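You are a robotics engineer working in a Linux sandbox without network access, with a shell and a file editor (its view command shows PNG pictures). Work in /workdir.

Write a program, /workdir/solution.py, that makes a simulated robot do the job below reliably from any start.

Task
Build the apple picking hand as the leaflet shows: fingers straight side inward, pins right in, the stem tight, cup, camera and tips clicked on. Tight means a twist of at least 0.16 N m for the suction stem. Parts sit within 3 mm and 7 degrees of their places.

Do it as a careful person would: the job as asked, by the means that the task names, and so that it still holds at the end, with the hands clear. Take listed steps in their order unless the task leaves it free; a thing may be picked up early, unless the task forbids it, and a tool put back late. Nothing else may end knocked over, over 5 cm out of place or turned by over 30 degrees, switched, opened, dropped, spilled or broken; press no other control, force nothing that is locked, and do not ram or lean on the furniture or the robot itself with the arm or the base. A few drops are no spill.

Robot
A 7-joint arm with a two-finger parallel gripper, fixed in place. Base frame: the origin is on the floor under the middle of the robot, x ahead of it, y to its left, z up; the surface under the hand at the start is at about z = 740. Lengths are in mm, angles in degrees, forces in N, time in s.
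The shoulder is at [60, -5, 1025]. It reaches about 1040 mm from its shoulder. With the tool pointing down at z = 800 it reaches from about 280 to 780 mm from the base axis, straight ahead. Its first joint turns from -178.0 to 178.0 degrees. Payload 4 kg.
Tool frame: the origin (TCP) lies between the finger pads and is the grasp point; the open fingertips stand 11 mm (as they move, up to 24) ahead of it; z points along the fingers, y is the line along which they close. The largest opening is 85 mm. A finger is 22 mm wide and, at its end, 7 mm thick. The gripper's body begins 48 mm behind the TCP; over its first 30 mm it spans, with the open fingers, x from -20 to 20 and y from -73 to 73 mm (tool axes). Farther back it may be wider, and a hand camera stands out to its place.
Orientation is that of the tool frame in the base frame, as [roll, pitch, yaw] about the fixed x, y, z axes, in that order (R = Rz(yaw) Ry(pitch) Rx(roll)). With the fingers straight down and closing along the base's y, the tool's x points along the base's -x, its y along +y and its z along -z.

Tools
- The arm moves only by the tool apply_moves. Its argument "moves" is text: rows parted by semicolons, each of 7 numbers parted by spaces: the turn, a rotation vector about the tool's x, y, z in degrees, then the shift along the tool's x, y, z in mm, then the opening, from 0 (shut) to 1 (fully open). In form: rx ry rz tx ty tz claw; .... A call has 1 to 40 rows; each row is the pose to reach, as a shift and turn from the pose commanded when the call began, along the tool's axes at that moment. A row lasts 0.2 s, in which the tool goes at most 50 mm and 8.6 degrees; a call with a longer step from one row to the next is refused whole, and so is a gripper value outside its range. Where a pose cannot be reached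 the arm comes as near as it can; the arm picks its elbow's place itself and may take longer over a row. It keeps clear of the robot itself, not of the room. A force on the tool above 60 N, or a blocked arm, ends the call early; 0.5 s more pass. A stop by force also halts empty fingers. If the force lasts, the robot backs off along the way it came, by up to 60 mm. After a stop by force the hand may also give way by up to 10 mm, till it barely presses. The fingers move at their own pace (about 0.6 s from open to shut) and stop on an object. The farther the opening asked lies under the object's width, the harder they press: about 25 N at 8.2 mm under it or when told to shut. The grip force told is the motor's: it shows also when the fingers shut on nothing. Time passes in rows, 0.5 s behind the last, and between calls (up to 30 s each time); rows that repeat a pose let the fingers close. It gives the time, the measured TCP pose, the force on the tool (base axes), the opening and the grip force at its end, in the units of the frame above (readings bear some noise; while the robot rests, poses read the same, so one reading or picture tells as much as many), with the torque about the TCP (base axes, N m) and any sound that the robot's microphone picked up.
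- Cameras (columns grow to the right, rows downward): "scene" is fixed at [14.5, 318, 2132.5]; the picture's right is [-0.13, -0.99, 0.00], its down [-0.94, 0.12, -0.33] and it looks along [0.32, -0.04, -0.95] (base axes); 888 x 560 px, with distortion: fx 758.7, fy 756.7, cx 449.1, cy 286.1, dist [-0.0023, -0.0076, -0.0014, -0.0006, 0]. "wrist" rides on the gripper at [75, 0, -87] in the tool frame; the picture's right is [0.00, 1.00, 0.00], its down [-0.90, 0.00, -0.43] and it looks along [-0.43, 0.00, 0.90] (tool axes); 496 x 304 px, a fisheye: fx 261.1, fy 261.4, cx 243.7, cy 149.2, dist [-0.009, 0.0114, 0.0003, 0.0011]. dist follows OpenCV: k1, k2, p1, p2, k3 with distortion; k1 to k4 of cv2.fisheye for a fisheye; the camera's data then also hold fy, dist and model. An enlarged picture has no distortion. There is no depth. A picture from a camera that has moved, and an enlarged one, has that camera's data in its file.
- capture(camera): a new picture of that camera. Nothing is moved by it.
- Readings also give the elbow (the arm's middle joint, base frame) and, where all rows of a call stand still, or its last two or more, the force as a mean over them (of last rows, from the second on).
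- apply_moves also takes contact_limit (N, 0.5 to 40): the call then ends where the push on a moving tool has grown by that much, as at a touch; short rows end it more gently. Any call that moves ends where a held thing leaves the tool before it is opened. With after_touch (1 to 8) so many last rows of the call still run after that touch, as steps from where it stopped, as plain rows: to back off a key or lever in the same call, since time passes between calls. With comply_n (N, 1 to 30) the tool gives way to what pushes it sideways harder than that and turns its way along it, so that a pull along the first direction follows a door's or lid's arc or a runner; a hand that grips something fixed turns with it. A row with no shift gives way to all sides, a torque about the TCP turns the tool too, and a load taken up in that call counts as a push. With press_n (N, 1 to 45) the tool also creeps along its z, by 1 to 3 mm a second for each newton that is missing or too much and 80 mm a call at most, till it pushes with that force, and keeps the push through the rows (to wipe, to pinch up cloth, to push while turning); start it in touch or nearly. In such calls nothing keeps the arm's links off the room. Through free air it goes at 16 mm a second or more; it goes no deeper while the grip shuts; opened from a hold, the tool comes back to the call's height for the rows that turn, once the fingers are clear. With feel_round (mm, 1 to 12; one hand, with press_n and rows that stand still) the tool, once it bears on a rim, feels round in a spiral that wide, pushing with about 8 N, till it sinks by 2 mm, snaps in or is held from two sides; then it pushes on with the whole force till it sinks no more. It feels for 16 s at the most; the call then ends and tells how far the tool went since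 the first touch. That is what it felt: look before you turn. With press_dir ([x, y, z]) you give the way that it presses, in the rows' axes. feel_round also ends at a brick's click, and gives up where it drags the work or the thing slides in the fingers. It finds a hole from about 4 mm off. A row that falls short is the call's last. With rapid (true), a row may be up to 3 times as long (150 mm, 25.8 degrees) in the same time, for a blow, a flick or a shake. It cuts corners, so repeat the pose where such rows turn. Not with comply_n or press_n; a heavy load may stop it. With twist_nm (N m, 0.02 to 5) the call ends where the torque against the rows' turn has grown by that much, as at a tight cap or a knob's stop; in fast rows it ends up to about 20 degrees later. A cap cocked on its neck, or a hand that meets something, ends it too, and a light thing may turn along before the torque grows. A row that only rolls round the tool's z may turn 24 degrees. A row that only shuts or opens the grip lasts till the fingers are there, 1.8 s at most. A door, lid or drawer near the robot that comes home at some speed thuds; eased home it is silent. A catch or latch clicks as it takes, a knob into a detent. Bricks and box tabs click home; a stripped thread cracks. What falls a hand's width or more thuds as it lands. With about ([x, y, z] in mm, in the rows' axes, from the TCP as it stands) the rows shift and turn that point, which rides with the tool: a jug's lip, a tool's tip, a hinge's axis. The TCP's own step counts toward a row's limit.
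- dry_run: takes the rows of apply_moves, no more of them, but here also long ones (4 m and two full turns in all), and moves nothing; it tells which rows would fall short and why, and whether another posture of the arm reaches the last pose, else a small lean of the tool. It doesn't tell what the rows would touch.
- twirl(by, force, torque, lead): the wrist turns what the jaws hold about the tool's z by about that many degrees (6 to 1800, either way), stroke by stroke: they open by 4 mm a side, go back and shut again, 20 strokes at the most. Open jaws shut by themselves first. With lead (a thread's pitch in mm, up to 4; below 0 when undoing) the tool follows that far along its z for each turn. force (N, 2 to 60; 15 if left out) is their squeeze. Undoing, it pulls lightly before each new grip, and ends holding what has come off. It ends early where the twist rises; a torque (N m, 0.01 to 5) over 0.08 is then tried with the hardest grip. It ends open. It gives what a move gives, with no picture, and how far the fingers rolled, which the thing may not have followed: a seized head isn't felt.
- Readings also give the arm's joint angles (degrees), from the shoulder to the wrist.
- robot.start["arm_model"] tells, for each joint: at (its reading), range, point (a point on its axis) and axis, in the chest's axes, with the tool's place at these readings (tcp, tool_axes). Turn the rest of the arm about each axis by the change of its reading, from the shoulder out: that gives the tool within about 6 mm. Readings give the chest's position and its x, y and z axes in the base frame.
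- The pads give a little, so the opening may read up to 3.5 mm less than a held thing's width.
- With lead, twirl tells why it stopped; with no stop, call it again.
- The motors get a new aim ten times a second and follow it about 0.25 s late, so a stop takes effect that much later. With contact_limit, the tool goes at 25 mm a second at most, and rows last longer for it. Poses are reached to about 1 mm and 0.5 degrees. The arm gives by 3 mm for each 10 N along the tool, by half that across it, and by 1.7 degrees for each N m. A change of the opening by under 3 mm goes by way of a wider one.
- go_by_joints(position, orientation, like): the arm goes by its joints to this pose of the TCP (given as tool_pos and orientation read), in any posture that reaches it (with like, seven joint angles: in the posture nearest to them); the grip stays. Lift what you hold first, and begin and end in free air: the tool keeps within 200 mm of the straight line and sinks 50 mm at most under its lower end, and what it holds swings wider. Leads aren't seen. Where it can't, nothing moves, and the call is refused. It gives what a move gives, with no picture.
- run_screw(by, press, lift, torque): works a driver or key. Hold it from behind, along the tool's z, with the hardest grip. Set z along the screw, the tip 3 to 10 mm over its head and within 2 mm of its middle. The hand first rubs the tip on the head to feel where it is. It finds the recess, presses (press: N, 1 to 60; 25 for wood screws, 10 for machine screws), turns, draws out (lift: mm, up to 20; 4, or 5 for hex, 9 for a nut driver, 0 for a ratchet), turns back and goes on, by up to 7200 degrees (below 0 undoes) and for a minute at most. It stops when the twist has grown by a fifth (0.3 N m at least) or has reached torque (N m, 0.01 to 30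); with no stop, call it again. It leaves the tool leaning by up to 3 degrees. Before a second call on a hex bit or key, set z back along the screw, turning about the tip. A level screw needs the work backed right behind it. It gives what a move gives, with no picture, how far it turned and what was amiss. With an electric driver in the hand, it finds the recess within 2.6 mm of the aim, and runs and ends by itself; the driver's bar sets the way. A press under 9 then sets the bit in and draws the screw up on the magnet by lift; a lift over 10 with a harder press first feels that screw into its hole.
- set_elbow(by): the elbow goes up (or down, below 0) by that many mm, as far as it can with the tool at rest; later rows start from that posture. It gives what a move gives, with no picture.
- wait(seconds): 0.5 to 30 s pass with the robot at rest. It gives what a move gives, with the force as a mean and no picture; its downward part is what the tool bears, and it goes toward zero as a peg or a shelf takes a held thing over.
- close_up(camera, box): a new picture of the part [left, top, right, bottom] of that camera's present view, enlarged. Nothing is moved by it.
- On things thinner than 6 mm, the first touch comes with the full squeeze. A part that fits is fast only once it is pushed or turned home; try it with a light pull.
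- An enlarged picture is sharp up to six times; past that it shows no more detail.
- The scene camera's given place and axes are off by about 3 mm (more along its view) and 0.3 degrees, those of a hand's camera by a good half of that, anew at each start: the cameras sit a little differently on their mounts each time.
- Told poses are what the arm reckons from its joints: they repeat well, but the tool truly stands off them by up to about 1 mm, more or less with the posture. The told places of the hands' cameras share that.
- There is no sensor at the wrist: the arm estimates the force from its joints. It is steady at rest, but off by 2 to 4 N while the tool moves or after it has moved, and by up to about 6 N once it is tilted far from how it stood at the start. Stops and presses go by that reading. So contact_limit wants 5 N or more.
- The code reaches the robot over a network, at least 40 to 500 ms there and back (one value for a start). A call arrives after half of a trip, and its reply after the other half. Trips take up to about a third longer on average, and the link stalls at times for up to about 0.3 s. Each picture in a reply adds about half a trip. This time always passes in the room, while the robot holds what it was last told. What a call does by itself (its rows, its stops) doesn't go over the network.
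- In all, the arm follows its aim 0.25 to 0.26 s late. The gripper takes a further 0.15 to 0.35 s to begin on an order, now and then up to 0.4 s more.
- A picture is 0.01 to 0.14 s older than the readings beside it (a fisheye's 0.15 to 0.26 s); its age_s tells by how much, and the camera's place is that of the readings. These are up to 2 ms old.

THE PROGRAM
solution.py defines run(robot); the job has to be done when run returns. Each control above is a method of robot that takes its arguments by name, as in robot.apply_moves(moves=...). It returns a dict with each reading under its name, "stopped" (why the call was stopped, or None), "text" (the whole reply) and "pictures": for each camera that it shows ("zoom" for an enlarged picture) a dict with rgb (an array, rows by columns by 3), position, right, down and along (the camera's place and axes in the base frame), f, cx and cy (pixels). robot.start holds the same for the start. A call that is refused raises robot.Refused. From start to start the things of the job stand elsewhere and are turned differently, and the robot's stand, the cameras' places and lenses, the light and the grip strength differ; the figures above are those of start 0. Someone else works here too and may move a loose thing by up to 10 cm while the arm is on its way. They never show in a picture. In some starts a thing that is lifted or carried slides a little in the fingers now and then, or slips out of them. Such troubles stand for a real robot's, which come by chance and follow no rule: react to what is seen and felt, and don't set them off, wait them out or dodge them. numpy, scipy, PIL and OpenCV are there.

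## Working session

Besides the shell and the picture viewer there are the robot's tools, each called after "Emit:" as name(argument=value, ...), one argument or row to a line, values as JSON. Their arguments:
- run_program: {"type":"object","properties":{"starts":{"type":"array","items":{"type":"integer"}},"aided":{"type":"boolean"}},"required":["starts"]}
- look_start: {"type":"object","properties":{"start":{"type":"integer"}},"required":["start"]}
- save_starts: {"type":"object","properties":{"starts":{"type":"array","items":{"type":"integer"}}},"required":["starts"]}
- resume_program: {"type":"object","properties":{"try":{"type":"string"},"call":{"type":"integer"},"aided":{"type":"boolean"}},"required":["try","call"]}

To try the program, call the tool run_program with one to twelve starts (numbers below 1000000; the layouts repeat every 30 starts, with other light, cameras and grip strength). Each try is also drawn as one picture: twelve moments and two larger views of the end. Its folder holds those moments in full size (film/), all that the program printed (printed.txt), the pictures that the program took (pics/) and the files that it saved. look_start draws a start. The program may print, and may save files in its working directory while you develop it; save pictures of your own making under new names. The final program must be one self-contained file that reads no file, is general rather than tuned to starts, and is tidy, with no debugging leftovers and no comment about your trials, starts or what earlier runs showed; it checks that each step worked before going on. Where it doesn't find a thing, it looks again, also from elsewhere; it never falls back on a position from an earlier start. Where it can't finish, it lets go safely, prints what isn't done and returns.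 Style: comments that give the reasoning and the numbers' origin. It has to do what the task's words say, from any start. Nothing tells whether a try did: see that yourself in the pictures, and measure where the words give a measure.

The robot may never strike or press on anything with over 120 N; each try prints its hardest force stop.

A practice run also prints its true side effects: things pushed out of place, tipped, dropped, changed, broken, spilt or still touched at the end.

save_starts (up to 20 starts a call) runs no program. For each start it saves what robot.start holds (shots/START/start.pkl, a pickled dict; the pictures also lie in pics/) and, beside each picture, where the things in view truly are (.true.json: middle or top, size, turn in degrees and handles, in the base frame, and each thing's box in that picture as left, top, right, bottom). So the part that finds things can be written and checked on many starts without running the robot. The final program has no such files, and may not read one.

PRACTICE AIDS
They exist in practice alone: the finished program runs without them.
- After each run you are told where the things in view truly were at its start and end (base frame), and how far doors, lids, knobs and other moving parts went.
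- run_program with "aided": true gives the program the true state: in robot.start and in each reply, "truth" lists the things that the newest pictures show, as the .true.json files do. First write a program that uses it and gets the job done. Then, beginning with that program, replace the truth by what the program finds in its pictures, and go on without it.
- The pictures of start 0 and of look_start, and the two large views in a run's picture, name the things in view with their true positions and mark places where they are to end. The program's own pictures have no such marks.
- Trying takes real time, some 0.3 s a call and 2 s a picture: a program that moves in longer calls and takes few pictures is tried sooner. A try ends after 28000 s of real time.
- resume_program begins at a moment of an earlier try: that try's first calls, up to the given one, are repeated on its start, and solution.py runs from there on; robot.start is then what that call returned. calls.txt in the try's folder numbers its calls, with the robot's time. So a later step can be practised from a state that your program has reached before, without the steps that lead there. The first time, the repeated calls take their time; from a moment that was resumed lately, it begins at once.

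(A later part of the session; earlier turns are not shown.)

```bash
cd /workdir/dev && cat src/70_task.py
```

```text
# --------------------------------------------------------------------------------------
# The job.
# --------------------------------------------------------------------------------------
TOUCH = 7.0         # N: just over the force reading's error in motion
PRESS = 14.0        # N: enough for the clicks; from about 20 N the parts slide between the pads
SHOVE = 25.0        # N: with the shut fingers, for a part that stands proud
HOME = 1.2          # mm: a part this near its seat is in; the task allows 3
ASKEW = 5.0         # degrees: the task allows 7
TIGHT = 0.22        # N m: a good third over the 0.16 that is asked for
PITCH = 1.5         # mm a turn, of the stem's thread


class Builder:
    def __init__(self, robot):
        self.arm, self.world = Arm(robot), World()
        self.planner = Planner(self.world, self.arm)
        scene = robot.start['pictures']['scene']
        self.whole_scene = View(scene, Arm.camera_pose(scene), [])
        self.scene_error, self.done = np.zeros(3), []
        self.kind = self.grasp = self.goal = None       # of the part in the hand
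        self.pin_lifts = collections.deque((-0.3, -0.8, 0.2))       # mm: heights to try in a post's hole

    # ---- getting about and looking ----

    def travel(self, goal):
        arm = self.arm
        load = [Body(self.kind.shape, self.grasp.hold)] if self.grasp else []
        for fell_short in (False, True):
            if fell_short or (arm.wound_up and apart(arm.pose, goal)[0] > 140):
                self.unwind()
            arm.move(self.planner.route(goal, arm.width, load))
            length, angle = apart(arm.pose, goal)
            if length < 6 and angle < 3:
                return
        raise Trouble('the arm fell short of its goal')

    @contextlib.contextmanager
    def venture(self):
        """Work close to things from the present pose, and come back to it if there is trouble."""
        haven = self.arm.aim
        try:
            yield
        except Trouble:
            self.arm.follow(between(self.arm.aim, haven, 8))
            raise

    def unwind(self):
        """Put the arm's posture right. The hand may swing for that, so it first rises over the leaflet."""
        point = (SHOULDER + 420 * outward(self.arm.pose[:3, 3])) * (1, 1, 0) + Z * (self.world.table + 340)
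        above = within_reach(shift(Z * (point[2] - self.arm.pose[2, 3])) @ self.arm.aim)
        self.arm.move(between(self.arm.aim, above, 40))
        self.arm.unwind(point)

    def look(self):
        view = self.arm.hand_view(WIDE)
        self.world.update(view)
        return view

    def hover(self, point, height=170, roll=None):
        """Go above a point, which the hand camera then has near the middle of its picture."""
        roll = np.clip(roll_of(self.arm.pose), -120, 120) if roll is None else roll
        radius = np.clip(np.linalg.norm((point - SHOULDER)[:2]), 290, 800)
        for up in range(height, 420, 25):
            spot = (SHOULDER + radius * outward(point)) * (1, 1, 0) + Z * (self.world.table + up)
            pose = within_reach(upright_tool(spot, roll))
            if self.planner.clear(hand_bodies(pose, FULL_OPENING), self.world.things, 20):
                break
        self.travel(pose)
        if self.arm.opening < 50:
            self.arm.grip(60)

    def scene_view(self, point, half_width):
        whole = self.whole_scene
        half = np.minimum(half_width * whole.scale(point) * whole.size / whole.size[0], whole.size / 2)
        centre = np.clip(whole.project(point), half, whole.size - half)
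        view = self.arm.scene_view((*(centre - half), *(centre + half)))
        view.pose = shift(self.scene_error) @ view.pose
        return view

    def lookouts(self, near):
        """Points from above which the hand camera covers the table, the nearest first."""
        points = [SHOULDER + place(turn(Z * (heading(near - SHOULDER) + bearing)), radius * X)
                  for radius, bearings in ((450, (-50, 0, 50)), (720, (-45, -15, 15, 45))) for bearing in bearings]
        return sorted(points, key=lambda point: np.linalg.norm((point - self.arm.pose[:3, 3])[:2]))

    def step_aside(self):
        """Draw the arm back to one side and then the other, first away from the scene camera."""
        ahead = self.world.palm.middle - SHOULDER
        away = -1 if np.cross(ahead, self.whole_scene.eye - SHOULDER)[2] > 0 else 1
        for side in (away, -away):
            yield self.hover(SHOULDER + place(turn(Z * (heading(ahead) + side * 60)), 300 * X), 320)

    def overlook(self):
        self.world.update(self.scene_view(self.world.palm.middle - 60 * outward(self.world.palm.middle), 640))

    def glimpses_of_palm(self):
        """Where the palm seems to be: by the scene camera, and failing that from over the table."""
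        yield self.world.find_palm(self.scene_view(self.arm.pose[:3, 3], 2000))
        for point in self.lookouts(self.arm.pose[:3, 3]):
            self.hover(point, 320, roll=0)
            yield self.world.find_palm(self.scene_view(point, 2000))
            yield self.world.find_palm(self.arm.hand_view(WIDE))

    def survey(self):
        """Find the kit from above, then measure the palm closely with the hand camera."""
        world = self.world
        self.unwind()
        for guess in filter(None, self.glimpses_of_palm()):
            world.things, leaflets = [guess], []
            for _ in itertools.chain([None], self.step_aside()):
                leaflets.append(world.find_leaflet(self.scene_view(guess.middle, 900)))
                world.things = world.besides(world.one(LEAFLET)) + [max(leaflets, key=lambda thing: thing.score)]
                self.overlook()
                if world.one(LEAFLET).score > 0.5 and all(map(world.one, (*PARTS, FINGER_RACK, PIN_RACK, HOLDER))):
                    break
            for roll in (None, -90, 90):
                self.hover(guess.middle, 200, roll)
                if not self.arm.calibrate_camera():
                    continue
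                view = self.arm.hand_view(WIDE)
                palm, before = world.find_palm(view), guess.pose
                if palm:
                    world.anchor_palm(view.fit(palm, [], (3, 3, 5, 0.01, 0.01, 2)))
                    guess.score, self.scene_error = palm.score, (guess.pose - before)[:3, 3]
                    world.update(view)
                    return
        raise Trouble('the palm was not found')

    def locate(self, kind):
        """A loose part of this kind that the hand camera has just seen from above."""
        def leads():
            yield
            near = self.arm.pose[:3, 3]
            self.hover(near, 220)
            yield self.look()
            for _ in self.step_aside():
                yield self.overlook()
            for roll in (-90, 90):
                self.hover(self.world.palm.middle, 220, roll)
                yield self.look()
            for point in self.lookouts(self.world.palm.middle):
                self.hover(point, 250, roll=0)
                yield self.look()

        visited = []
        for _ in leads():
            while True:
                def visits(part):
                    return sum(np.linalg.norm(part.middle - spot) < 25 for spot in visited)

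                # Nearer parts go first: that leaves room to lean the hand toward the farther ones.
                parts = sorted((part for part in self.world.loose(kind) if visits(part) < 3),
                               key=lambda part: (part.score < SURE, np.linalg.norm(part.middle - SHOULDER)))
                if not parts:
                    break
                self.hover(parts[0].middle, roll=(None, -110, 110)[visits(parts[0])])
                visited.append(parts[0].middle)
                view = self.look()
                seen = [part for part in self.world.loose(kind) if part.view is view and part.score >= SURE]
                if seen:
                    return min(seen, key=lambda part: np.linalg.norm(part.middle - visited[-1]))
        raise Failure(f'no {kind.name} was found')

    # ---- taking a part ----

    def take(self, part):
        arm, kind = self.arm, part.kind
        for _ in range(5):
            part, grasp, visit, self.goal = self.planner.plan(part)
            ready = visit.tool @ shift(-STAND_OFF * Z)
            length, angle = apart(arm.pose, ready)
            if length < 7 and angle < 5:
                break
            arm.grip(visit.opening)
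            self.travel(ready)
            self.look()
            if part not in self.world.things:
                near = [other for other in self.world.loose(kind) if np.linalg.norm(other.middle - part.middle) < 15]
                if not near:
                    raise Trouble(f'the {kind.name} is no longer where it was')
                part = near[0]
        else:
            raise Trouble(f'the looks at the {kind.name} do not agree')
        if arm.opening != visit.opening:
            arm.grip(visit.opening)
        arm.go(ready)
        with self.venture():
            arm.go(visit.tool, step=5, contact_limit=TOUCH + 2)
            closing, racked = arm.pose, part.host is not None and part.host.kind is PIN_RACK
            if racked:
                self.draw_pin(part, visit)
            arm.grip(0)
            if not -4 < arm.width - grasp.width < 3:        # the pads give by up to 3.5 mm
                arm.grip(visit.opening)
                raise Trouble(f'the jaws did not close on the {kind.name}')
        # The pads centre the part between them and square it up; along them it stays as it stood.
        slip = (inverse(closing) @ visit.tool)[:3, 3] * (1, 0, 1)
        self.kind, self.grasp = kind, Grasp(shift(slip) @ grasp.hold, grasp.width, 0)
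        self.world.things.remove(part)
        if part.host is None:
            self.world.vacated.append(part.middle)
        for offset in () if racked else visit.exit:
            arm.go(shift(offset) @ closing, step=6)

    def draw_pin(self, pin, visit):
        """Draw a pin out of its post.

        The rack is so light that any rub drags it along; it then cocks on the pin and locks.
        So the pin is levelled, which gives it 0.5 mm of play all round, and held with a mere
        2 to 3 N, which lets it yield as much again.
        """
        arm, rack, closing = self.arm, pin.host, self.arm.pose
        way_out = -rack.pose[:3, 0] * np.linalg.norm(visit.exit[0])
        level = turn_about(place(pin.pose, PIN.depth / 2 * Z), turn_onto(pin.pose[:3, 2], way_out)) @ closing
        level = shift(Z * self.pin_lifts[0]) @ level
        arm.grip(PIN.grips[0][1] - 1.4)
        arm.move([level] + between(level, shift(way_out) @ level, 3))
        moved = self.world.refine(arm.hand_view(WIDE), rack, [], reach=36, yaws=range(-8, 9, 2))
        dragged = (moved.pose @ inverse(rack.pose) @ pin.pose - pin.pose)[:3, 3]
        if moved.score > LIKELY and (way_out - dragged) @ unit(way_out) < PIN.depth - 2:
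            arm.go(level, step=5)
            arm.grip(visit.opening)
            self.pin_lifts.rotate(-1)
            raise Trouble('the pin took its rack along')

    def check_grip(self):
        if self.grasp and self.arm.width < self.grasp.width - 7:
            self.arm.grip(self.grasp.width + 8)
            self.grasp = None
            raise Trouble(f'the {self.kind.name} slipped out of the fingers')

    def sight_held(self, view):
        """Measure how the part sits in the jaws: it can slide along the pads and turn between them."""
        kind, tool = self.kind, self.arm.pose
        part, pads = Body(kind.shape, tool @ self.grasp.hold), tool @ shift(Z * (fingertip(self.grasp.width) - 8))
        others = [thing for thing in self.world.things if thing.seat is not None]
        as_taken = Body(kind.shape, view.fit(part, others, (0.4, 0.3, 0.3, 0.7, 1.5, 0.7), pads, swell=2))
        start = view.sweep(kind.shape, [pads @ turn(Y * angle) @ inverse(pads) @ part.pose for angle in range(-30, 31, 3)],
                           grid(14, 0.6, tool[:3, 0], tool[:3, 2]), others, kind.colour)
        slid = Body(kind.shape, view.fit(part, others, (2, 0.3, 4, 0.7, 15, 0.7), pads, start, swell=2))
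        # A slide along the line of sight hardly shows, so only one across it is believed.
        before, after = (view.project(place(body.pose, kind.shape.corners)) for body in (as_taken, slid))
        shows = np.abs(after - before).max() > 0.8 * view.scale(part.middle)
        part = slid if shows and view.match(slid, others) > view.match(as_taken, others) + 0.04 else as_taken
        self.grasp = self.grasp._replace(hold=inverse(tool) @ part.pose)
        return part

    # ---- putting it in ----

    def sight_fingers(self, view):
        """A finger can lean by a degree or two in its socket."""
        for seat in FINGER.seats:
            finger = self.world.seated(seat)
            if finger and len(view.edges(finger, self.world.besides(finger)).points) > 100:
                finger.pose = view.fit(finger, self.world.besides(finger), (0.2, 0.2, 0.1, 0.7, 0.7, 0.7),
                                       finger.pose @ shift(10 * Z), swell=2)

    def line_up(self):
        """Bring the held part before its berth, judging both by the same picture."""
        visit = self.planner.put(self.kind, self.grasp, self.goal)
        self.travel(shift(visit.exit[-1] + 10 * unit(visit.exit[-1])) @ visit.tool)
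        for _ in range(4):
            self.check_grip()
            view = self.arm.hand_view(WIDE if self.kind is PIN else NEAR)
            before = self.grasp.hold
            view.screens.append(self.sight_held(view))
            self.world.sight_palm(view)
            if self.kind is TIP:
                self.sight_fingers(view)
            visit = self.planner.put(self.kind, self.grasp, self.goal)
            ready = shift(visit.exit[-1]) @ visit.tool
            length, angle = apart(self.arm.pose, ready)
            self.travel(ready)
            if length < 14 and angle < 3 and apart(before, self.grasp.hold)[0] < 1.5:
                break
        return visit

    def insert(self, visit):
        """Slide the held part into its seat or slot. Gives how far it then stands proud, by the arm's pose."""
        arm, kind, axis = self.arm, self.kind, unit(visit.exit[0])
        depth = kind.depth if visit.berth.seat is not None else visit.berth.host.kind.depth
        # The stem goes no farther than the start of its thread.
        home = shift(axis * (6 if kind is STEM else 0)) @ visit.tool
        arm.go(shift(axis * (depth + 2)) @ visit.tool, step=4, contact_limit=TOUCH + 2)
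        arm.sounds.clear()
        arm.follow(between(arm.aim, home, 2.5), contact_limit=TOUCH)
        self.check_grip()
        force = 5 if kind is STEM or visit.berth.seat is None else PRESS
        proud = (arm.press(-axis, force) - home)[:3, 3] @ axis
        if proud > 3 and not self.clicked():
            proud = (arm.press(-axis, max(force, 9), feel_round=3) - home)[:3, 3] @ axis
        return 0.0 if self.clicked() else proud

    def clicked(self):
        return any('snap' in sound or 'click' in sound for sound in self.arm.sounds)

    def let_go(self, opening):
        self.arm.grip(opening)
        self.grasp = None
        self.arm.go(self.arm.aim @ shift(-STAND_OFF * Z), step=12)

    def put(self):
        """Put the held part into a seat, or else down where it can be taken better. Gives the part."""
        arm, kind = self.arm, self.kind
        visit = self.line_up()
        berth = visit.berth
        with self.venture():
            if berth.host is None:
                for offset in reversed(visit.exit[:-1]):
                    arm.go(shift(offset) @ visit.tool, step=6)
                if arm.follow(between(arm.aim, visit.tool, 3), contact_limit=TOUCH):
                    arm.follow([arm.pose])
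            elif abs(self.insert(visit)) > 4:
                raise Trouble(f'the {kind.name} did not go in')
        self.let_go(visit.opening)
        part = Thing(kind, berth.pose, berth.pose[2, 3] - self.world.table, berth.host)
        if berth.host is None:
            part.height -= part.heights.min() - self.world.table
        part.seat, part.score = berth.seat, 1.0
        self.world.things.append(part)
        return part

    # ---- making sure ----

    def vantages(self, part):
        """Tool poses from which to look at a seated part, each from a new side, the best first.

        A good one shows its outer end, and from enough to the side to tell how far out that is.
        """
        world, here, axis = self.world, self.arm.pose, part.pose[:3, 2]
        end = place(part.pose, ring(4, part.shape.corners[:, 2].max() - 3, sides=8))
        tools = [within_reach(upright_tool(end.mean(axis=0) + 30 * axis + Z * up, roll))
                 for up in (40, 90, 140) for roll in range(-135, 136, 45)]
        tools = [here] + [tool for tool in tools if self.planner.clear(hand_bodies(tool, self.arm.width), world.things, 10)]

        def eye(tool):
            return (tool @ self.arm.mount)[:3, 3]

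        def cost(tool):
            hidden = np.any([other.hides(end, eye(tool), grow=0) for other in world.besides(part)], axis=0)
            return 2 * hidden.mean() + (angle_between(eye(tool) - end[0], axis) < 16) + sum(apart(here, tool)) / 500

        while tools:
            best = min(tools, key=cost)
            yield best
            tools = [tool for tool in tools if np.linalg.norm((eye(tool) - eye(best))[:2]) > 50]

    def inspect(self, part):
        """Measure a part at its seat. Gives how far it stands proud, and how far it leans."""
        kind, others = part.kind, self.world.besides(part)
        aside = 1.5 if kind in (FILTER, TIP) else 0.15      # its play across the seat
        for tool in itertools.islice(self.vantages(part), 3):
            if tool is not self.arm.pose:
                self.travel(tool)
            view = self.arm.hand_view(NEAR)
            self.world.sight_palm(view)
            home = Body(kind.shape, self.planner.seat_pose(kind, part.seat))
            across, abreast, axis = home.pose[:3, :3].T
            fits = []
            for outs in (np.arange(-1, 2, 0.7), np.arange(2, kind.depth + 1, 0.7)):
                start = view.sweep(kind.shape, [shift(axis * out) @ home.pose for out in outs],
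                                   grid(1.6, 0.4, across, abreast), others, None if kind is FILTER else kind.colour)
                fits.append(view.fit(home, others, (aside, aside, 5, 1.5, 1.5, 1.5), home.pose, start, swell=2))
            scores = [view.match(Body(kind.shape, pose), others) for pose in fits]
            if max(scores) > 0.5:
                part.pose = fits[np.argmax(scores)]
                return (part.pose - home.pose)[:3, 3] @ axis, angle_between(part.pose[:3, 2], axis)
        self.world.things.remove(part)
        raise Trouble(f'the {kind.name} is not on its seat')

    def reach_for(self, part, grasps):
        """Bring the hand to its stand-off at a seated part, for the first of these grasps that has room."""
        berth = self.planner.berth_of(part)
        for margin, grasp in itertools.product(MARGINS, grasps):
            visit = self.planner.visit(part.kind, grasp, self.planner.options(part.kind, grasp, [berth]),
                                       self.world.besides(part), margin)
            if visit:
                self.arm.grip(visit.opening if grasp.width else 0)
                self.travel(visit.tool @ shift(-STAND_OFF * Z))
                self.arm.go(visit.tool, step=5, contact_limit=TOUCH + 2)
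                return visit
        raise Trouble(f'the hand has no room at the {part.kind.name}')

    def shove(self, part):
        """Push a part home with the shut fingers: their ends for most, their side for a pin."""
        top, axis, end = part.shape.corners[:, 2].max() + 4, part.pose[:3, 2], fingertip(0)
        if part.kind is PIN:
            holds = [frame(Y, side * X, (-side * (11 + top), 0, end - 7)) for side in (1, -1)]
        else:
            holds = [frame(Y, -Z, (0, 0, end + top))]
        visit = self.reach_for(part, [Grasp(hold, 0, 0) for hold in holds])
        self.arm.follow(between(self.arm.aim, shift(-axis * (part.kind.depth + 4)) @ visit.tool, 2.5),
                        contact_limit=TOUCH)
        self.arm.press(-axis, SHOVE)
        self.arm.go(visit.tool, step=6)
        self.arm.go(visit.tool @ shift(-STAND_OFF * Z))
        self.arm.grip(40)

    def tighten(self, stem):
        """Screw the stem down until the twist reaches TIGHT."""
        arm = self.arm
        seat = self.planner.seat_pose(STEM, stem.seat)
        stem.pose = shift(Z * (stem.pose - seat)[2, 3]) @ seat
        visit = self.reach_for(stem, grasps_of(STEM)[:1])
        arm.grip(0)
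        arm.press(-Z, 5)
        for _ in range(3):
            stopped = arm.call('twirl', by=1080, force=15, torque=TIGHT, lead=PITCH)['stopped']
            if stopped:
                break
        arm.aim, arm.opening = arm.pose, arm.width
        self.let_go(visit.opening)
        return bool(stopped) and 'torque' in stopped

    def secure(self, part):
        """Check that a part is home, and see to it if it isn't."""
        kind = part.kind
        done = kind not in (STEM, CUP, CAMERA, TIP) or (kind is not STEM and self.clicked())
        for last in (False, False, True):
            proud, lean = self.inspect(part)
            if done and lean < ASKEW and proud < (2.5 if kind is STEM or self.clicked() else HOME):
                return
            if last:
                break
            if kind is STEM:
                done = self.tighten(part)
            else:
                self.shove(part)
                done = True
        if proud > 2.5 or lean > 7 or not done:
            raise Failure(f'the {kind.name} is {proud:.1f} mm proud, leans by {lean:.0f} degrees or is not fast')

    def fit_one(self, kind):
        """Fill one more seat with a part of this kind."""
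        free, misses = len(self.planner.free_seats(kind)), 0
        for _ in range(12):
            try:
                self.check_grip()
                if self.grasp is None:
                    misses = 0
                    self.take(self.locate(kind))
                elif misses > 2:
                    self.goal = None        # a new grasp may do better
                part = self.put()
                if part.seat is not None:
                    self.secure(part)
                if len(self.planner.free_seats(kind)) < free:
                    return
            except Trouble as trouble:
                print(f'Trying again, since {trouble}.')
                misses += 1
        raise Failure(f'the {kind.name} could not be fitted')

    def build(self):
        self.survey()
        for kind in PARTS:
            while self.planner.free_seats(kind):
                self.fit_one(kind)
            self.done.append(kind)

    def withdraw(self):
        """Put down what is still in the hand, and take the hand clear."""
        with contextlib.suppress(Trouble):
            self.check_grip()
            if self.grasp:
                self.goal = None
                self.put()
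        with contextlib.suppress(Trouble):
            self.hover(self.arm.pose[:3, 3], 280)


def run(robot):
    builder = Builder(robot)
    try:
        builder.build()
        print('The hand is built.')
    except (Trouble, Failure) as reason:
        print(f'Gave up, since {reason}. Not done:', ', '.join(kind.name for kind in PARTS if kind not in builder.done))
    builder.withdraw()
```

```bash
cd /workdir/dev && cat src/50_arm.py src/60_plan.py
```

```text
# --------------------------------------------------------------------------------------
# The arm.
# --------------------------------------------------------------------------------------
SHOULDER = np.array([60.0, 0.0, 1025.0])
UPPER_ARM, FOREARM, HAND = 420.8, 314.4, 309.5      # between the joints, from the arm model
FULL_OPENING = 85.0
GIVE = np.array([0.15, 0.15, 0.3])                  # mm per N along the tool's axes, as told
OUTWARD_DOWN = frame(-Y, -Z, np.zeros(3))           # fingers down, camera away from the robot
WIDE = (104, 10, 384, 290)                          # boxes of the hand camera: the surroundings,
NEAR = (144, 60, 344, 260)                          # and the held part with its seat


class Trouble(Exception):
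    """A step didn't go as planned; a fresh look and another try may mend it."""


class Failure(Exception):
    """The job can't go on."""


def wrist_of(poses):
    """The wrist's centre as seen from the shoulder."""
    return poses[..., :3, 3] - HAND * poses[..., :3, 2] - SHOULDER


def dot(a, b):
    return (a * b).sum(axis=-1)


def twist(poses, axis, zero):
    """How far the tool is rolled from direction zero once its z is swung onto axis."""
    x, z = poses[..., :3, 0], poses[..., :3, 2]
    x = x - (z + axis) * (dot(x, axis) / (1.000001 + dot(z, axis)))[..., None]
    return np.degrees(np.arctan2(dot(x, np.cross(zero, axis)), dot(x, zero)))


def outward(points):
    return unit((points - SHOULDER) * (1, 1, 0))


def roll_of(poses):
    """The camera's bearing: 0 is away from the robot. The last joint can't take it through 180."""
    return twist(poses, -Z, outward(poses[..., :3, 3]))


def upright_tool(point, roll):
    return shift(point) @ turn(Z * (heading(point - SHOULDER) + roll)) @ OUTWARD_DOWN


def strain(poses):
    """How awkward tool poses are for the arm with its elbow up; infinite near a joint's limit."""
    z, wrist = poses[..., :3, 2], wrist_of(poses)
    span, out = np.linalg.norm(wrist, axis=-1), unit(wrist * (1, 1, 0))
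    at_wrist = np.arccos(np.clip((FOREARM ** 2 + span ** 2 - UPPER_ARM ** 2) / (2 * FOREARM * span), -1, 1))
    dip = (np.arcsin(wrist[..., 2] / span) - at_wrist)[..., None]
    forearm, side = out * np.cos(dip) + Z * np.sin(dip), np.cross(Z, out)
    above = np.cross(forearm, side)
    fifth = np.degrees(np.arctan2(dot(z, side), np.maximum(np.abs(dot(z, above)), 0.3)))
    sixth = np.degrees(np.arccos(np.clip(dot(z, forearm), -1, 1)))
    seventh = np.maximum(np.abs(twist(poses, forearm, above) + fifth), np.abs(roll_of(poses)))
    tilt = np.degrees(np.arccos(np.clip(-z[..., 2], -1, 1)))
    radius = np.linalg.norm(wrist[..., :2], axis=-1)
    cost = np.zeros(span.shape)
    # Each measure: where it begins to cost, the excess that costs 1, and where it is ruled out.
    for measure, easy, dear, limit in ((seventh, 115, 30, 183), (sixth, 100, 8, 113), (tilt, 0, 30, 63),
                                       (span, 685, 20, 724), (-span, -310, 25, -265), (-radius, -250, 30, -200)):
        cost += np.where(measure > limit, np.inf, (np.maximum(measure - easy, 0) / dear) ** 2)
    return cost


def within_reach(pose):
    """The pose, leant about its TCP as far as it takes to keep the elbow a little bent."""
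    side = np.cross(Z, outward(pose[:3, 3]))
    for _ in range(60):
        if np.linalg.norm(wrist_of(pose)) <= 725:
            break
        pose = turn_about(pose[:3, 3], -side) @ pose
    return pose


def crossing(a, b, last_joint):
    """Poses from a (left out) to b that go round the shoulder and never turn the camera past the robot.

    The tool passes through upright halfway, so that the wrist's joints don't wind up over time.
    """
    ends = []
    for pose in (a, b):
        arm = pose[:3, 3] - SHOULDER
        lean = turn_of(turn(-Z * heading(arm)) @ pose @ inverse(turn(Z * roll_of(pose)) @ OUTWARD_DOWN))
        ends.append([heading(arm), np.hypot(*arm[:2]), arm[2], roll_of(pose), *lean])
    ends[0][3] = last_joint + wrap(ends[0][3] - last_joint)     # near 180 only the joint tells the side
    straighten = min(1.0, apart(a, b)[1] / 60)
    way = [a]
    for t in np.linspace(0, 1, 121)[1:]:
        bearing, radius, height, roll, *lean = np.array([1 - t, t]) @ ends
        lean = np.array(lean) * (1 - straighten * np.sin(np.pi * t))
        way.append(within_reach(shift(SHOULDER) @ turn(Z * bearing) @ shift((radius, 0, height))
                                @ turn(lean) @ turn(Z * roll) @ OUTWARD_DOWN))
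    rows = [a]
    for pose, following in zip(way[1:], way[2:]):
        length, angle = apart(rows[-1], following)
        if length > 40 or angle > 7:
            rows += between(rows[-1], pose, 40)
    return (rows + between(rows[-1], b, 40))[1:]


def hand_bodies(tool, opening):
    return [Body(jaws_shape(round(opening)), tool), Body(WRIST, tool)]


LIMB = Shape([lathe((65, -65), (65, UPPER_ARM + 65), sides=12)], spacing=50)


class Arm:
    """The robot in terms of poses. Rows count from the commanded pose, which is kept in aim."""

    def __init__(self, robot):
        self.robot, self.sounds = robot, []
        self.note(robot.start)
        self.aim, self.opening, self.tare = self.pose, min(self.width, FULL_OPENING), self.force
        self.mount = inverse(self.pose) @ self.camera_pose(robot.start['pictures']['wrist'])

    @staticmethod
    def camera_pose(picture):
        pose = shift(picture['position'])
        pose[:3, :3] = Rotation.from_matrix(np.c_[picture['right'], picture['down'], picture['along']]).as_matrix()
        return pose

    def note(self, reply):
        self.pose = shift(reply['tool_pos'])
        self.pose[:3, :3] = Rotation.from_euler('xyz', reply['orientation'], degrees=True).as_matrix()
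        self.width, self.force = reply['grip_width'], np.array(reply['ft_force'], float)
        self.joints, self.elbow = np.array(reply['joint angles']), np.array(reply['elbow'])
        if reply.get('heard'):
            self.sounds.append(str(reply['heard']))

    def call(self, control, **arguments):
        try:
            reply = getattr(self.robot, control)(**arguments)
        except self.robot.Refused as refusal:
            raise Trouble(f'{control} was refused: {refusal}') from None
        if 'tool_pos' in reply:
            self.note(reply)
        return reply

    def reckon_aim(self):
        """After the robot has moved by itself: the aim is off the pose by the arm's give under its load."""
        load = (self.force - self.tare) @ self.pose[:3, :3]
        self.aim = self.pose @ shift(-GIVE * load)

    def rows(self, poses):
        steps = [inverse(self.aim) @ pose for pose in poses]
        return ';'.join(' '.join(f'{n:.3f}' for n in (*turn_of(step), *step[:3, 3], self.opening / FULL_OPENING))
                        for step in steps)

    def follow(self, poses, **limits):
        """Go through the poses, a row each. Gives the reason if the robot stopped short."""
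        poses = [*poses, poses[-1]]
        for first in range(0, len(poses), 20):      # 20 rows keep a call's turn under half a turn
            rows = poses[first:first + 20]
            stopped = self.call('apply_moves', moves=self.rows(rows), **limits)['stopped']
            if stopped:
                self.reckon_aim()
                return stopped
            self.aim = rows[-1]
        return None

    def move(self, poses, **limits):
        """Follow poses through free air."""
        stopped = self.follow(poses, **limits)
        if stopped:
            raise Trouble(f'the arm was stopped: {stopped}')
        # Friction leaves the tool up to 0.5 mm off its aim at random; what is left is my own error.
        length, angle = apart(self.aim, self.pose)
        self.aim, self.tare = blend(self.aim, self.pose, 1.0 if length > 1.5 or angle > 1 else 0.5), self.force

    def go(self, goal, step=25.0, **limits):
        self.move(between(self.aim, goal, step), **limits)

    def grip(self, opening):
        self.opening = float(np.clip(opening, 0, FULL_OPENING))
        self.follow([self.aim])

    def press(self, direction, force, **options):
        """Push along a direction of the base frame, then take the load off without drawing back."""
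        self.call('apply_moves', moves=self.rows([self.aim] * 8), press_n=force,
                  press_dir=[float(n) for n in direction @ self.aim[:3, :3]], **options)
        self.reckon_aim()
        pressed = self.pose
        self.follow(between(self.aim, pressed, 5))
        return pressed

    def unwind(self, point):
        """Go by the joints to point, fingers down, in the posture that strain assumes."""
        wrist = wrist_of(upright_tool(point, 0))
        span = np.linalg.norm(wrist)
        at_shoulder = np.arccos((UPPER_ARM ** 2 + span ** 2 - FOREARM ** 2) / (2 * UPPER_ARM * span))
        second = np.degrees(np.arccos(wrist[2] / span) - at_shoulder)
        fourth = np.degrees(np.arccos((span ** 2 - UPPER_ARM ** 2 - FOREARM ** 2) / (2 * UPPER_ARM * FOREARM)))
        roll = np.clip(self.joints[6], -120, 120)
        angles = Rotation.from_matrix(upright_tool(point, roll)[:3, :3]).as_euler('xyz', degrees=True)
        like = (heading(wrist), second, 0, fourth, 0, 180 - second - fourth, roll)
        self.call('go_by_joints', position=[float(n) for n in point], orientation=[float(n) for n in angles],
                  like=[float(n) for n in like])
        self.aim, self.tare = self.pose, self.force

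    @property
    def wound_up(self):
        """Whether the elbow has drifted to one side, or the wrist has turned over."""
        side = unit(np.cross(Z, wrist_of(self.pose)))
        return abs((self.elbow - SHOULDER) @ side) > 120 or abs(self.joints[2]) > 80 or abs(self.joints[4]) > 130

    def hand_view(self, box):
        picture = self.call('close_up', camera='wrist', box=list(box))['pictures']['zoom']
        return View(picture, self.pose @ self.mount, hand_bodies(self.pose, self.width)[:1])

    def scene_view(self, box):
        picture = self.call('close_up', camera='scene', box=[int(n) for n in box])['pictures']['zoom']
        limbs = [Body(LIMB, shift(self.elbow) @ turn(turn_onto(Z, end - self.elbow)))
                 for end in (SHOULDER, SHOULDER + wrist_of(self.pose))]
        return View(picture, self.camera_pose(picture), hand_bodies(self.pose, self.width) + limbs)

    def calibrate_camera(self):
        """The hand camera sits a few mm off its told place; the pads in its picture show by how much."""
        view = self.hand_view(WIDE)
        view.screens, jaws = [], Body(jaws_shape(round(self.width, 1)), self.pose)
        right, down, along = view.pose[:3, :3].T
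        start = view.sweep(jaws.shape, [shift(along * depth) @ jaws.pose for depth in range(-6, 7, 2)],
                           grid(6, 0.4, right, down), [])
        jaws.pose = view.fit(jaws, [], (2, 2, 3, 0.1, 0.1, 0.15), view.pose, start)
        if view.match(jaws, []) < SURE:
            return False
        self.mount = inverse(jaws.pose) @ view.pose
        return True


# --------------------------------------------------------------------------------------
# Planning: a grasp has to suit both where the part is and where it goes.
# --------------------------------------------------------------------------------------
STAND_OFF = 50.0        # the hand waits this far back from a grasp: clear of the part, which is mid-picture
MARGINS = (6.0, 2.0)    # from loose neighbours: roomy if it can be had, else twice the error of a look
SNUG = 1.2              # from the table and from what the part sits in, which are measured closely
LEANS = (0, 6, 12, 18, 24, 31, 40, 50, 60, 70, 80, 90)

# A place for a part: its pose there, the ways out (lists of shifts), what it sits in, its seat.
Berth = collections.namedtuple('Berth', 'pose exits host seat')
# The part's pose in the tool frame, its width between the pads, and how poor a hold that is.
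Grasp = collections.namedtuple('Grasp', 'hold width cost')
# The tool's pose at a berth, the part's way out, and how wide the jaws may open there.
Visit = collections.namedtuple('Visit', 'berth tool exit opening cost')
# Which part to take, by what grasp and visit, and the berth to bring it to.
Plan = collections.namedtuple('Plan', 'part grasp visit goal')


@functools.lru_cache(maxsize=None)
def grasps_of(kind):
    """All ways to hold a part: the hand leans about the line along which the pads close."""
    grasps = []
    for (number, (grip, width, floor)), lean, side, across, rise in itertools.product(
            enumerate(kind.grips), LEANS, (1, -1), (11, 7.5, 4.5), (0, 3, 7)):
        if lean == 0 and (side < 0 or across < 11):
            continue
        sin, cos = np.sin(np.radians(lean)) + 1e-9, np.cos(np.radians(lean)) + 1e-9
        # The pads' leading corner reaches past the part's axis by across, and the axis leaves the
        # pads, by their end or by their side, at the grip's floor.
        abreast = np.array([side * (11 - across * cos), 0, fingertip(width) - across * sin])
        inside = min(across * sin / cos, (22 - across * cos) / sin)
        hold = frame(Y, np.array([side * sin, 0, -cos]), abreast) @ shift(-Z * (inside + floor + rise))
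        grasps.append(Grasp(hold @ inverse(grip), width, 0.3 * number + (11 - across) ** 2 / 20 + rise / 3))
    return grasps


def socket_berth(kind, pose, host, seat=None):
    """A part leaves a seat or a slot along its axis; a pin must also clear the finger's bulge."""
    depth = (host.kind if seat is None else kind).depth + (14 if kind is PIN else 8)
    return Berth(pose, [[pose[:3, 2] * depth]], host, seat)


class Planner:
    def __init__(self, world, arm):
        self.world, self.arm = world, arm

    def clear(self, bodies, obstacles, margin, host=None):
        def room(thing):
            return min(margin, SNUG) if host is not None and host in (thing, thing.host) else margin

        return (all(body.heights.min() > self.world.table + min(margin, SNUG) for body in bodies)
                and not any(body.touches(thing, room(thing)) for body in bodies for thing in obstacles))

    def table_berth(self, pose):
        """From the table a part goes straight up, or first out from under the palm's rim."""
        away = unit((pose[:3, 3] - self.world.palm.pose[:3, 3]) * (1, 1, 0))
        return Berth(pose, [[30 * Z]] + [[3 * Z + out * away, 30 * Z + out * away] for out in (15, 35)], None, None)

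    def berth_of(self, part):
        if part.host is None:
            return self.table_berth(part.pose)
        return socket_berth(part.kind, part.pose, part.host, part.seat)

    def seat_pose(self, kind, seat):
        """A tip's seat is its finger's stud, which the play in the socket lets stand up to 3 mm off."""
        if kind is TIP:
            number = next(n for n, other in enumerate(TIP.seats) if other is seat)
            return self.world.seated(FINGER.seats[number]).pose @ inverse(FINGER.seats[number]) @ seat
        return self.world.palm.pose @ seat

    def free_spots(self, obstacles):
        """The two roomiest spots within easy reach. Lying between things, they are on the table."""
        middles = np.array([thing.middle for thing in obstacles if thing.score >= SURE or thing.kind not in PARTS])
        spots = np.vstack([(a + b) / 2 for a, b in itertools.combinations([*middles, *self.world.vacated], 2)]
                          + self.world.vacated) * (1, 1, 0) + Z * self.world.table
        taken = np.vstack([place(thing.pose, thing.shape.probes[::3]) for thing in obstacles])
        room = np.linalg.norm(spots[:, None, :2] - taken[:, :2], axis=2).min(axis=1)
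        merit = np.minimum(room, 110) - 0.2 * np.abs(np.linalg.norm((spots - SHOULDER)[:, :2], axis=1) - 520)
        return spots[np.argsort(-merit)[:2]]

    def seat_berth(self, kind, seat):
        return socket_berth(kind, self.seat_pose(kind, seat), self.world.palm, seat)

    def free_seats(self, kind):
        return [self.seat_berth(kind, seat) for seat in kind.seats if self.world.seated(seat) is None]

    def stopovers(self, kind, obstacles):
        """Lists of berths from which a new grasp can do better, the handiest first."""
        rack = self.world.one(FINGER_RACK)
        if rack and kind is FINGER:
            yield [socket_berth(kind, rack.pose @ slot, rack) for slot in rack.kind.slots
                   if not any(apart(rack.pose @ slot, other.pose)[0] < 20 for other in self.world.loose(kind))]
        spots = self.free_spots(obstacles)
        for rest in kind.rests:
            # Laid crosswise to the arm, a part can be taken from either end with the camera either way.
            standing = rest[2, 2] > 0.98
            yield [self.table_berth(shift(spot + Z * (0 if standing else 3))
                                    @ turn(Z * (heading(spot - SHOULDER) + yaw - heading(rest[:3, 2]))) @ rest)
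                   for spot in spots for yaw in ((0, 45, 90, 135) if standing and not kind.round else (100, 260))]

    def options(self, kind, grasp, berths):
        """(cost, berth, tool pose) for all the poses within the arm's range, the cheapest first."""
        if not berths:
            return []
        tools = np.array([berth.pose for berth in berths])[:, None] @ kind.twins @ inverse(grasp.hold)
        lifted = np.array([shift(berth.exits[0][-1]) for berth in berths])[:, None] @ tools
        costs = np.max([strain(poses) for poses in (tools, tools @ shift(-STAND_OFF * Z), lifted)], axis=0)
        # The root makes a plan stick once the hand has turned to it.
        costs += 0.3 * np.linalg.norm(tools[..., :3, :3] - self.arm.pose[:3, :3], axis=(-1, -2)) ** 0.5
        return sorted(((costs[at], berths[at[0]], tools[at]) for at in zip(*np.nonzero(np.isfinite(costs)))),
                      key=lambda option: option[0])

    def visit(self, kind, grasp, options, obstacles, margin, budget=np.inf):
        """The first of the options at which the hand, open or holding the part, comes and goes freely."""
        def and_above(pose):
            return [pose] + [within_reach(shift(Z * up) @ pose) for up in (35, 70, 110, 150)]

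        def hand_clear(poses, opening):
            return all(self.clear(hand_bodies(pose, opening), obstacles, margin, berth.host) for pose in poses)

        def exit_clear(exit):
            poses = [shift(exit[0] / 2) @ tool, shift(exit[0]) @ tool, *and_above(shift(exit[-1]) @ tool)]
            in_the_way = [thing for thing in obstacles if berth.host is None or berth.host not in (thing, thing.host)]
            return hand_clear(poses, grasp.width) and not any(
                Body(kind.shape, pose @ grasp.hold).touches(thing, margin - 3) for pose in poses for thing in in_the_way)

        for cost, berth, tool in options:
            if cost >= budget:
                break
            if not hand_clear([tool], grasp.width):
                continue
            way_in = [tool, tool @ shift(-Z * STAND_OFF / 2), *and_above(tool @ shift(-Z * STAND_OFF))]
            spare = next((spare for spare in (16, 8) if hand_clear(way_in, grasp.width + spare)), None)
            exit = spare and next((exit for exit in berth.exits if exit_clear(exit)), None)
            if exit:
                return Visit(berth, tool, exit, grasp.width + spare, cost)
        return None

    def carry(self, part, berths, obstacles):
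        """The cheapest plan that takes a part to one of these berths, or None."""
        kind, grasps = part.kind, grasps_of(part.kind)
        starts = [self.options(kind, grasp, [self.berth_of(part)]) for grasp in grasps]
        ends = [here and self.options(kind, grasp, berths) for grasp, here in zip(grasps, starts)]
        # A tight fit costs as much as leaning by 35 degrees at both ends.
        bounds = sorted((grasps[n].cost + starts[n][0][0] + ends[n][0][0] + 3 * tight, n, tight)
                        for n in range(len(grasps)) if ends[n] for tight in (0, 1))
        best, least = None, np.inf
        for bound, n, tight in bounds:
            if bound >= least:
                break
            spent = grasps[n].cost + 3 * tight
            first = self.visit(kind, grasps[n], starts[n], obstacles, MARGINS[tight], least - spent - ends[n][0][0])
            second = first and self.visit(kind, grasps[n], ends[n], obstacles, MARGINS[tight], least - spent - first.cost)
            if second:
                best, least = Plan(part, grasps[n], first, second.berth), spent + first.cost + second.cost
        return best

    def plan(self, part):
        """What to carry where, so that this part gets to a seat or at least a step nearer."""
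        kind, world = part.kind, self.world
        obstacles = world.besides(part)
        plan = self.carry(part, self.free_seats(kind), obstacles)
        if plan is None and kind is FINGER:
            # A hand that has to lean to reach the rack can't serve the far socket. A finger that is
            # in already can be taken upright, though, and so move over to make room.
            for other in filter(None, map(world.seated, kind.seats)):
                if plan is None and self.carry(part, [self.seat_berth(kind, other.seat)],
                                               [thing for thing in obstacles if thing is not other]):
                    plan = self.carry(other, self.free_seats(kind), world.besides(other))
        for berths in self.stopovers(kind, obstacles) if plan is None else ():
            plan = plan or self.carry(part, berths, obstacles)
        if plan is None:
            raise Trouble(f'the hand has no room to take the {kind.name}')
        return plan

    def put(self, kind, grasp, goal):
        """The visit that sets the held part down: at goal if the grasp still allows it; with no goal, aside."""
        def choices():
            if goal is not None:
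                yield [goal if goal.seat is None else self.seat_berth(kind, goal.seat)]
                yield self.free_seats(kind)
            yield from self.stopovers(kind, self.world.things)
            # If it can't be set on a side of its own, it is lowered to the table just as it hangs.
            tools = [upright_tool(spot, roll) for spot in self.free_spots(self.world.things) for roll in (0, 90)]
            hanging = Body(kind.shape, upright_tool(np.zeros(3), 0) @ grasp.hold)
            rise = max(-hanging.heights.min(), fingertip(grasp.width) + 2)
            yield [self.table_berth(shift(rise * Z) @ tool @ grasp.hold) for tool in tools]

        for berths in choices():
            options = self.options(kind, grasp, berths)
            # The last margin lets a part that has slid a little still go in.
            for margin in (*MARGINS, -1.5):
                visit = self.visit(kind, grasp, options, self.world.things, margin)
                if visit:
                    return visit
        raise Trouble(f'there is no room to put the {kind.name} down')

    def route(self, goal, opening, load=()):
        """Poses that take the hand, with the bodies in load (tool frame), up, across and down to goal."""
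        def bodies(tool):
            return hand_bodies(tool, opening) + [Body(body.shape, tool @ body.pose) for body in load]

        def raised(tool, floor):
            return within_reach(shift(Z * max(0, floor - min(body.heights.min() for body in bodies(tool)))) @ tool)

        start, things = self.arm.aim, self.world.things
        length, angle = apart(start, goal)
        direct = between(start, goal, 15)
        if length < 8 and angle < 6:
            return direct
        if length < 140 and angle < 35 and all(self.clear(bodies(pose), things, 5) for pose in direct):
            return direct
        # Loose things may have been moved unseen, so the hand crosses above the tallest of them.
        lowest = max([self.world.table + 45] + [thing.heights.max() for thing in things
                                                if thing.kind not in (PALM, LEAFLET) and thing.seat is None]) + 18
        for floor in lowest + np.arange(0, 260, 25):
            up, over = raised(start, floor), raised(goal, floor)
            across = crossing(up, over, self.arm.joints[6])
            halves = [blend(a, b, 0.5) for a, b in zip([up, *across], across)]
            if all(self.clear(bodies(pose), things, 12) for pose in across + halves):
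                return between(start, up, 25) + across + between(over, goal, 25)
        raise Trouble('there is no clear way for the hand')
```

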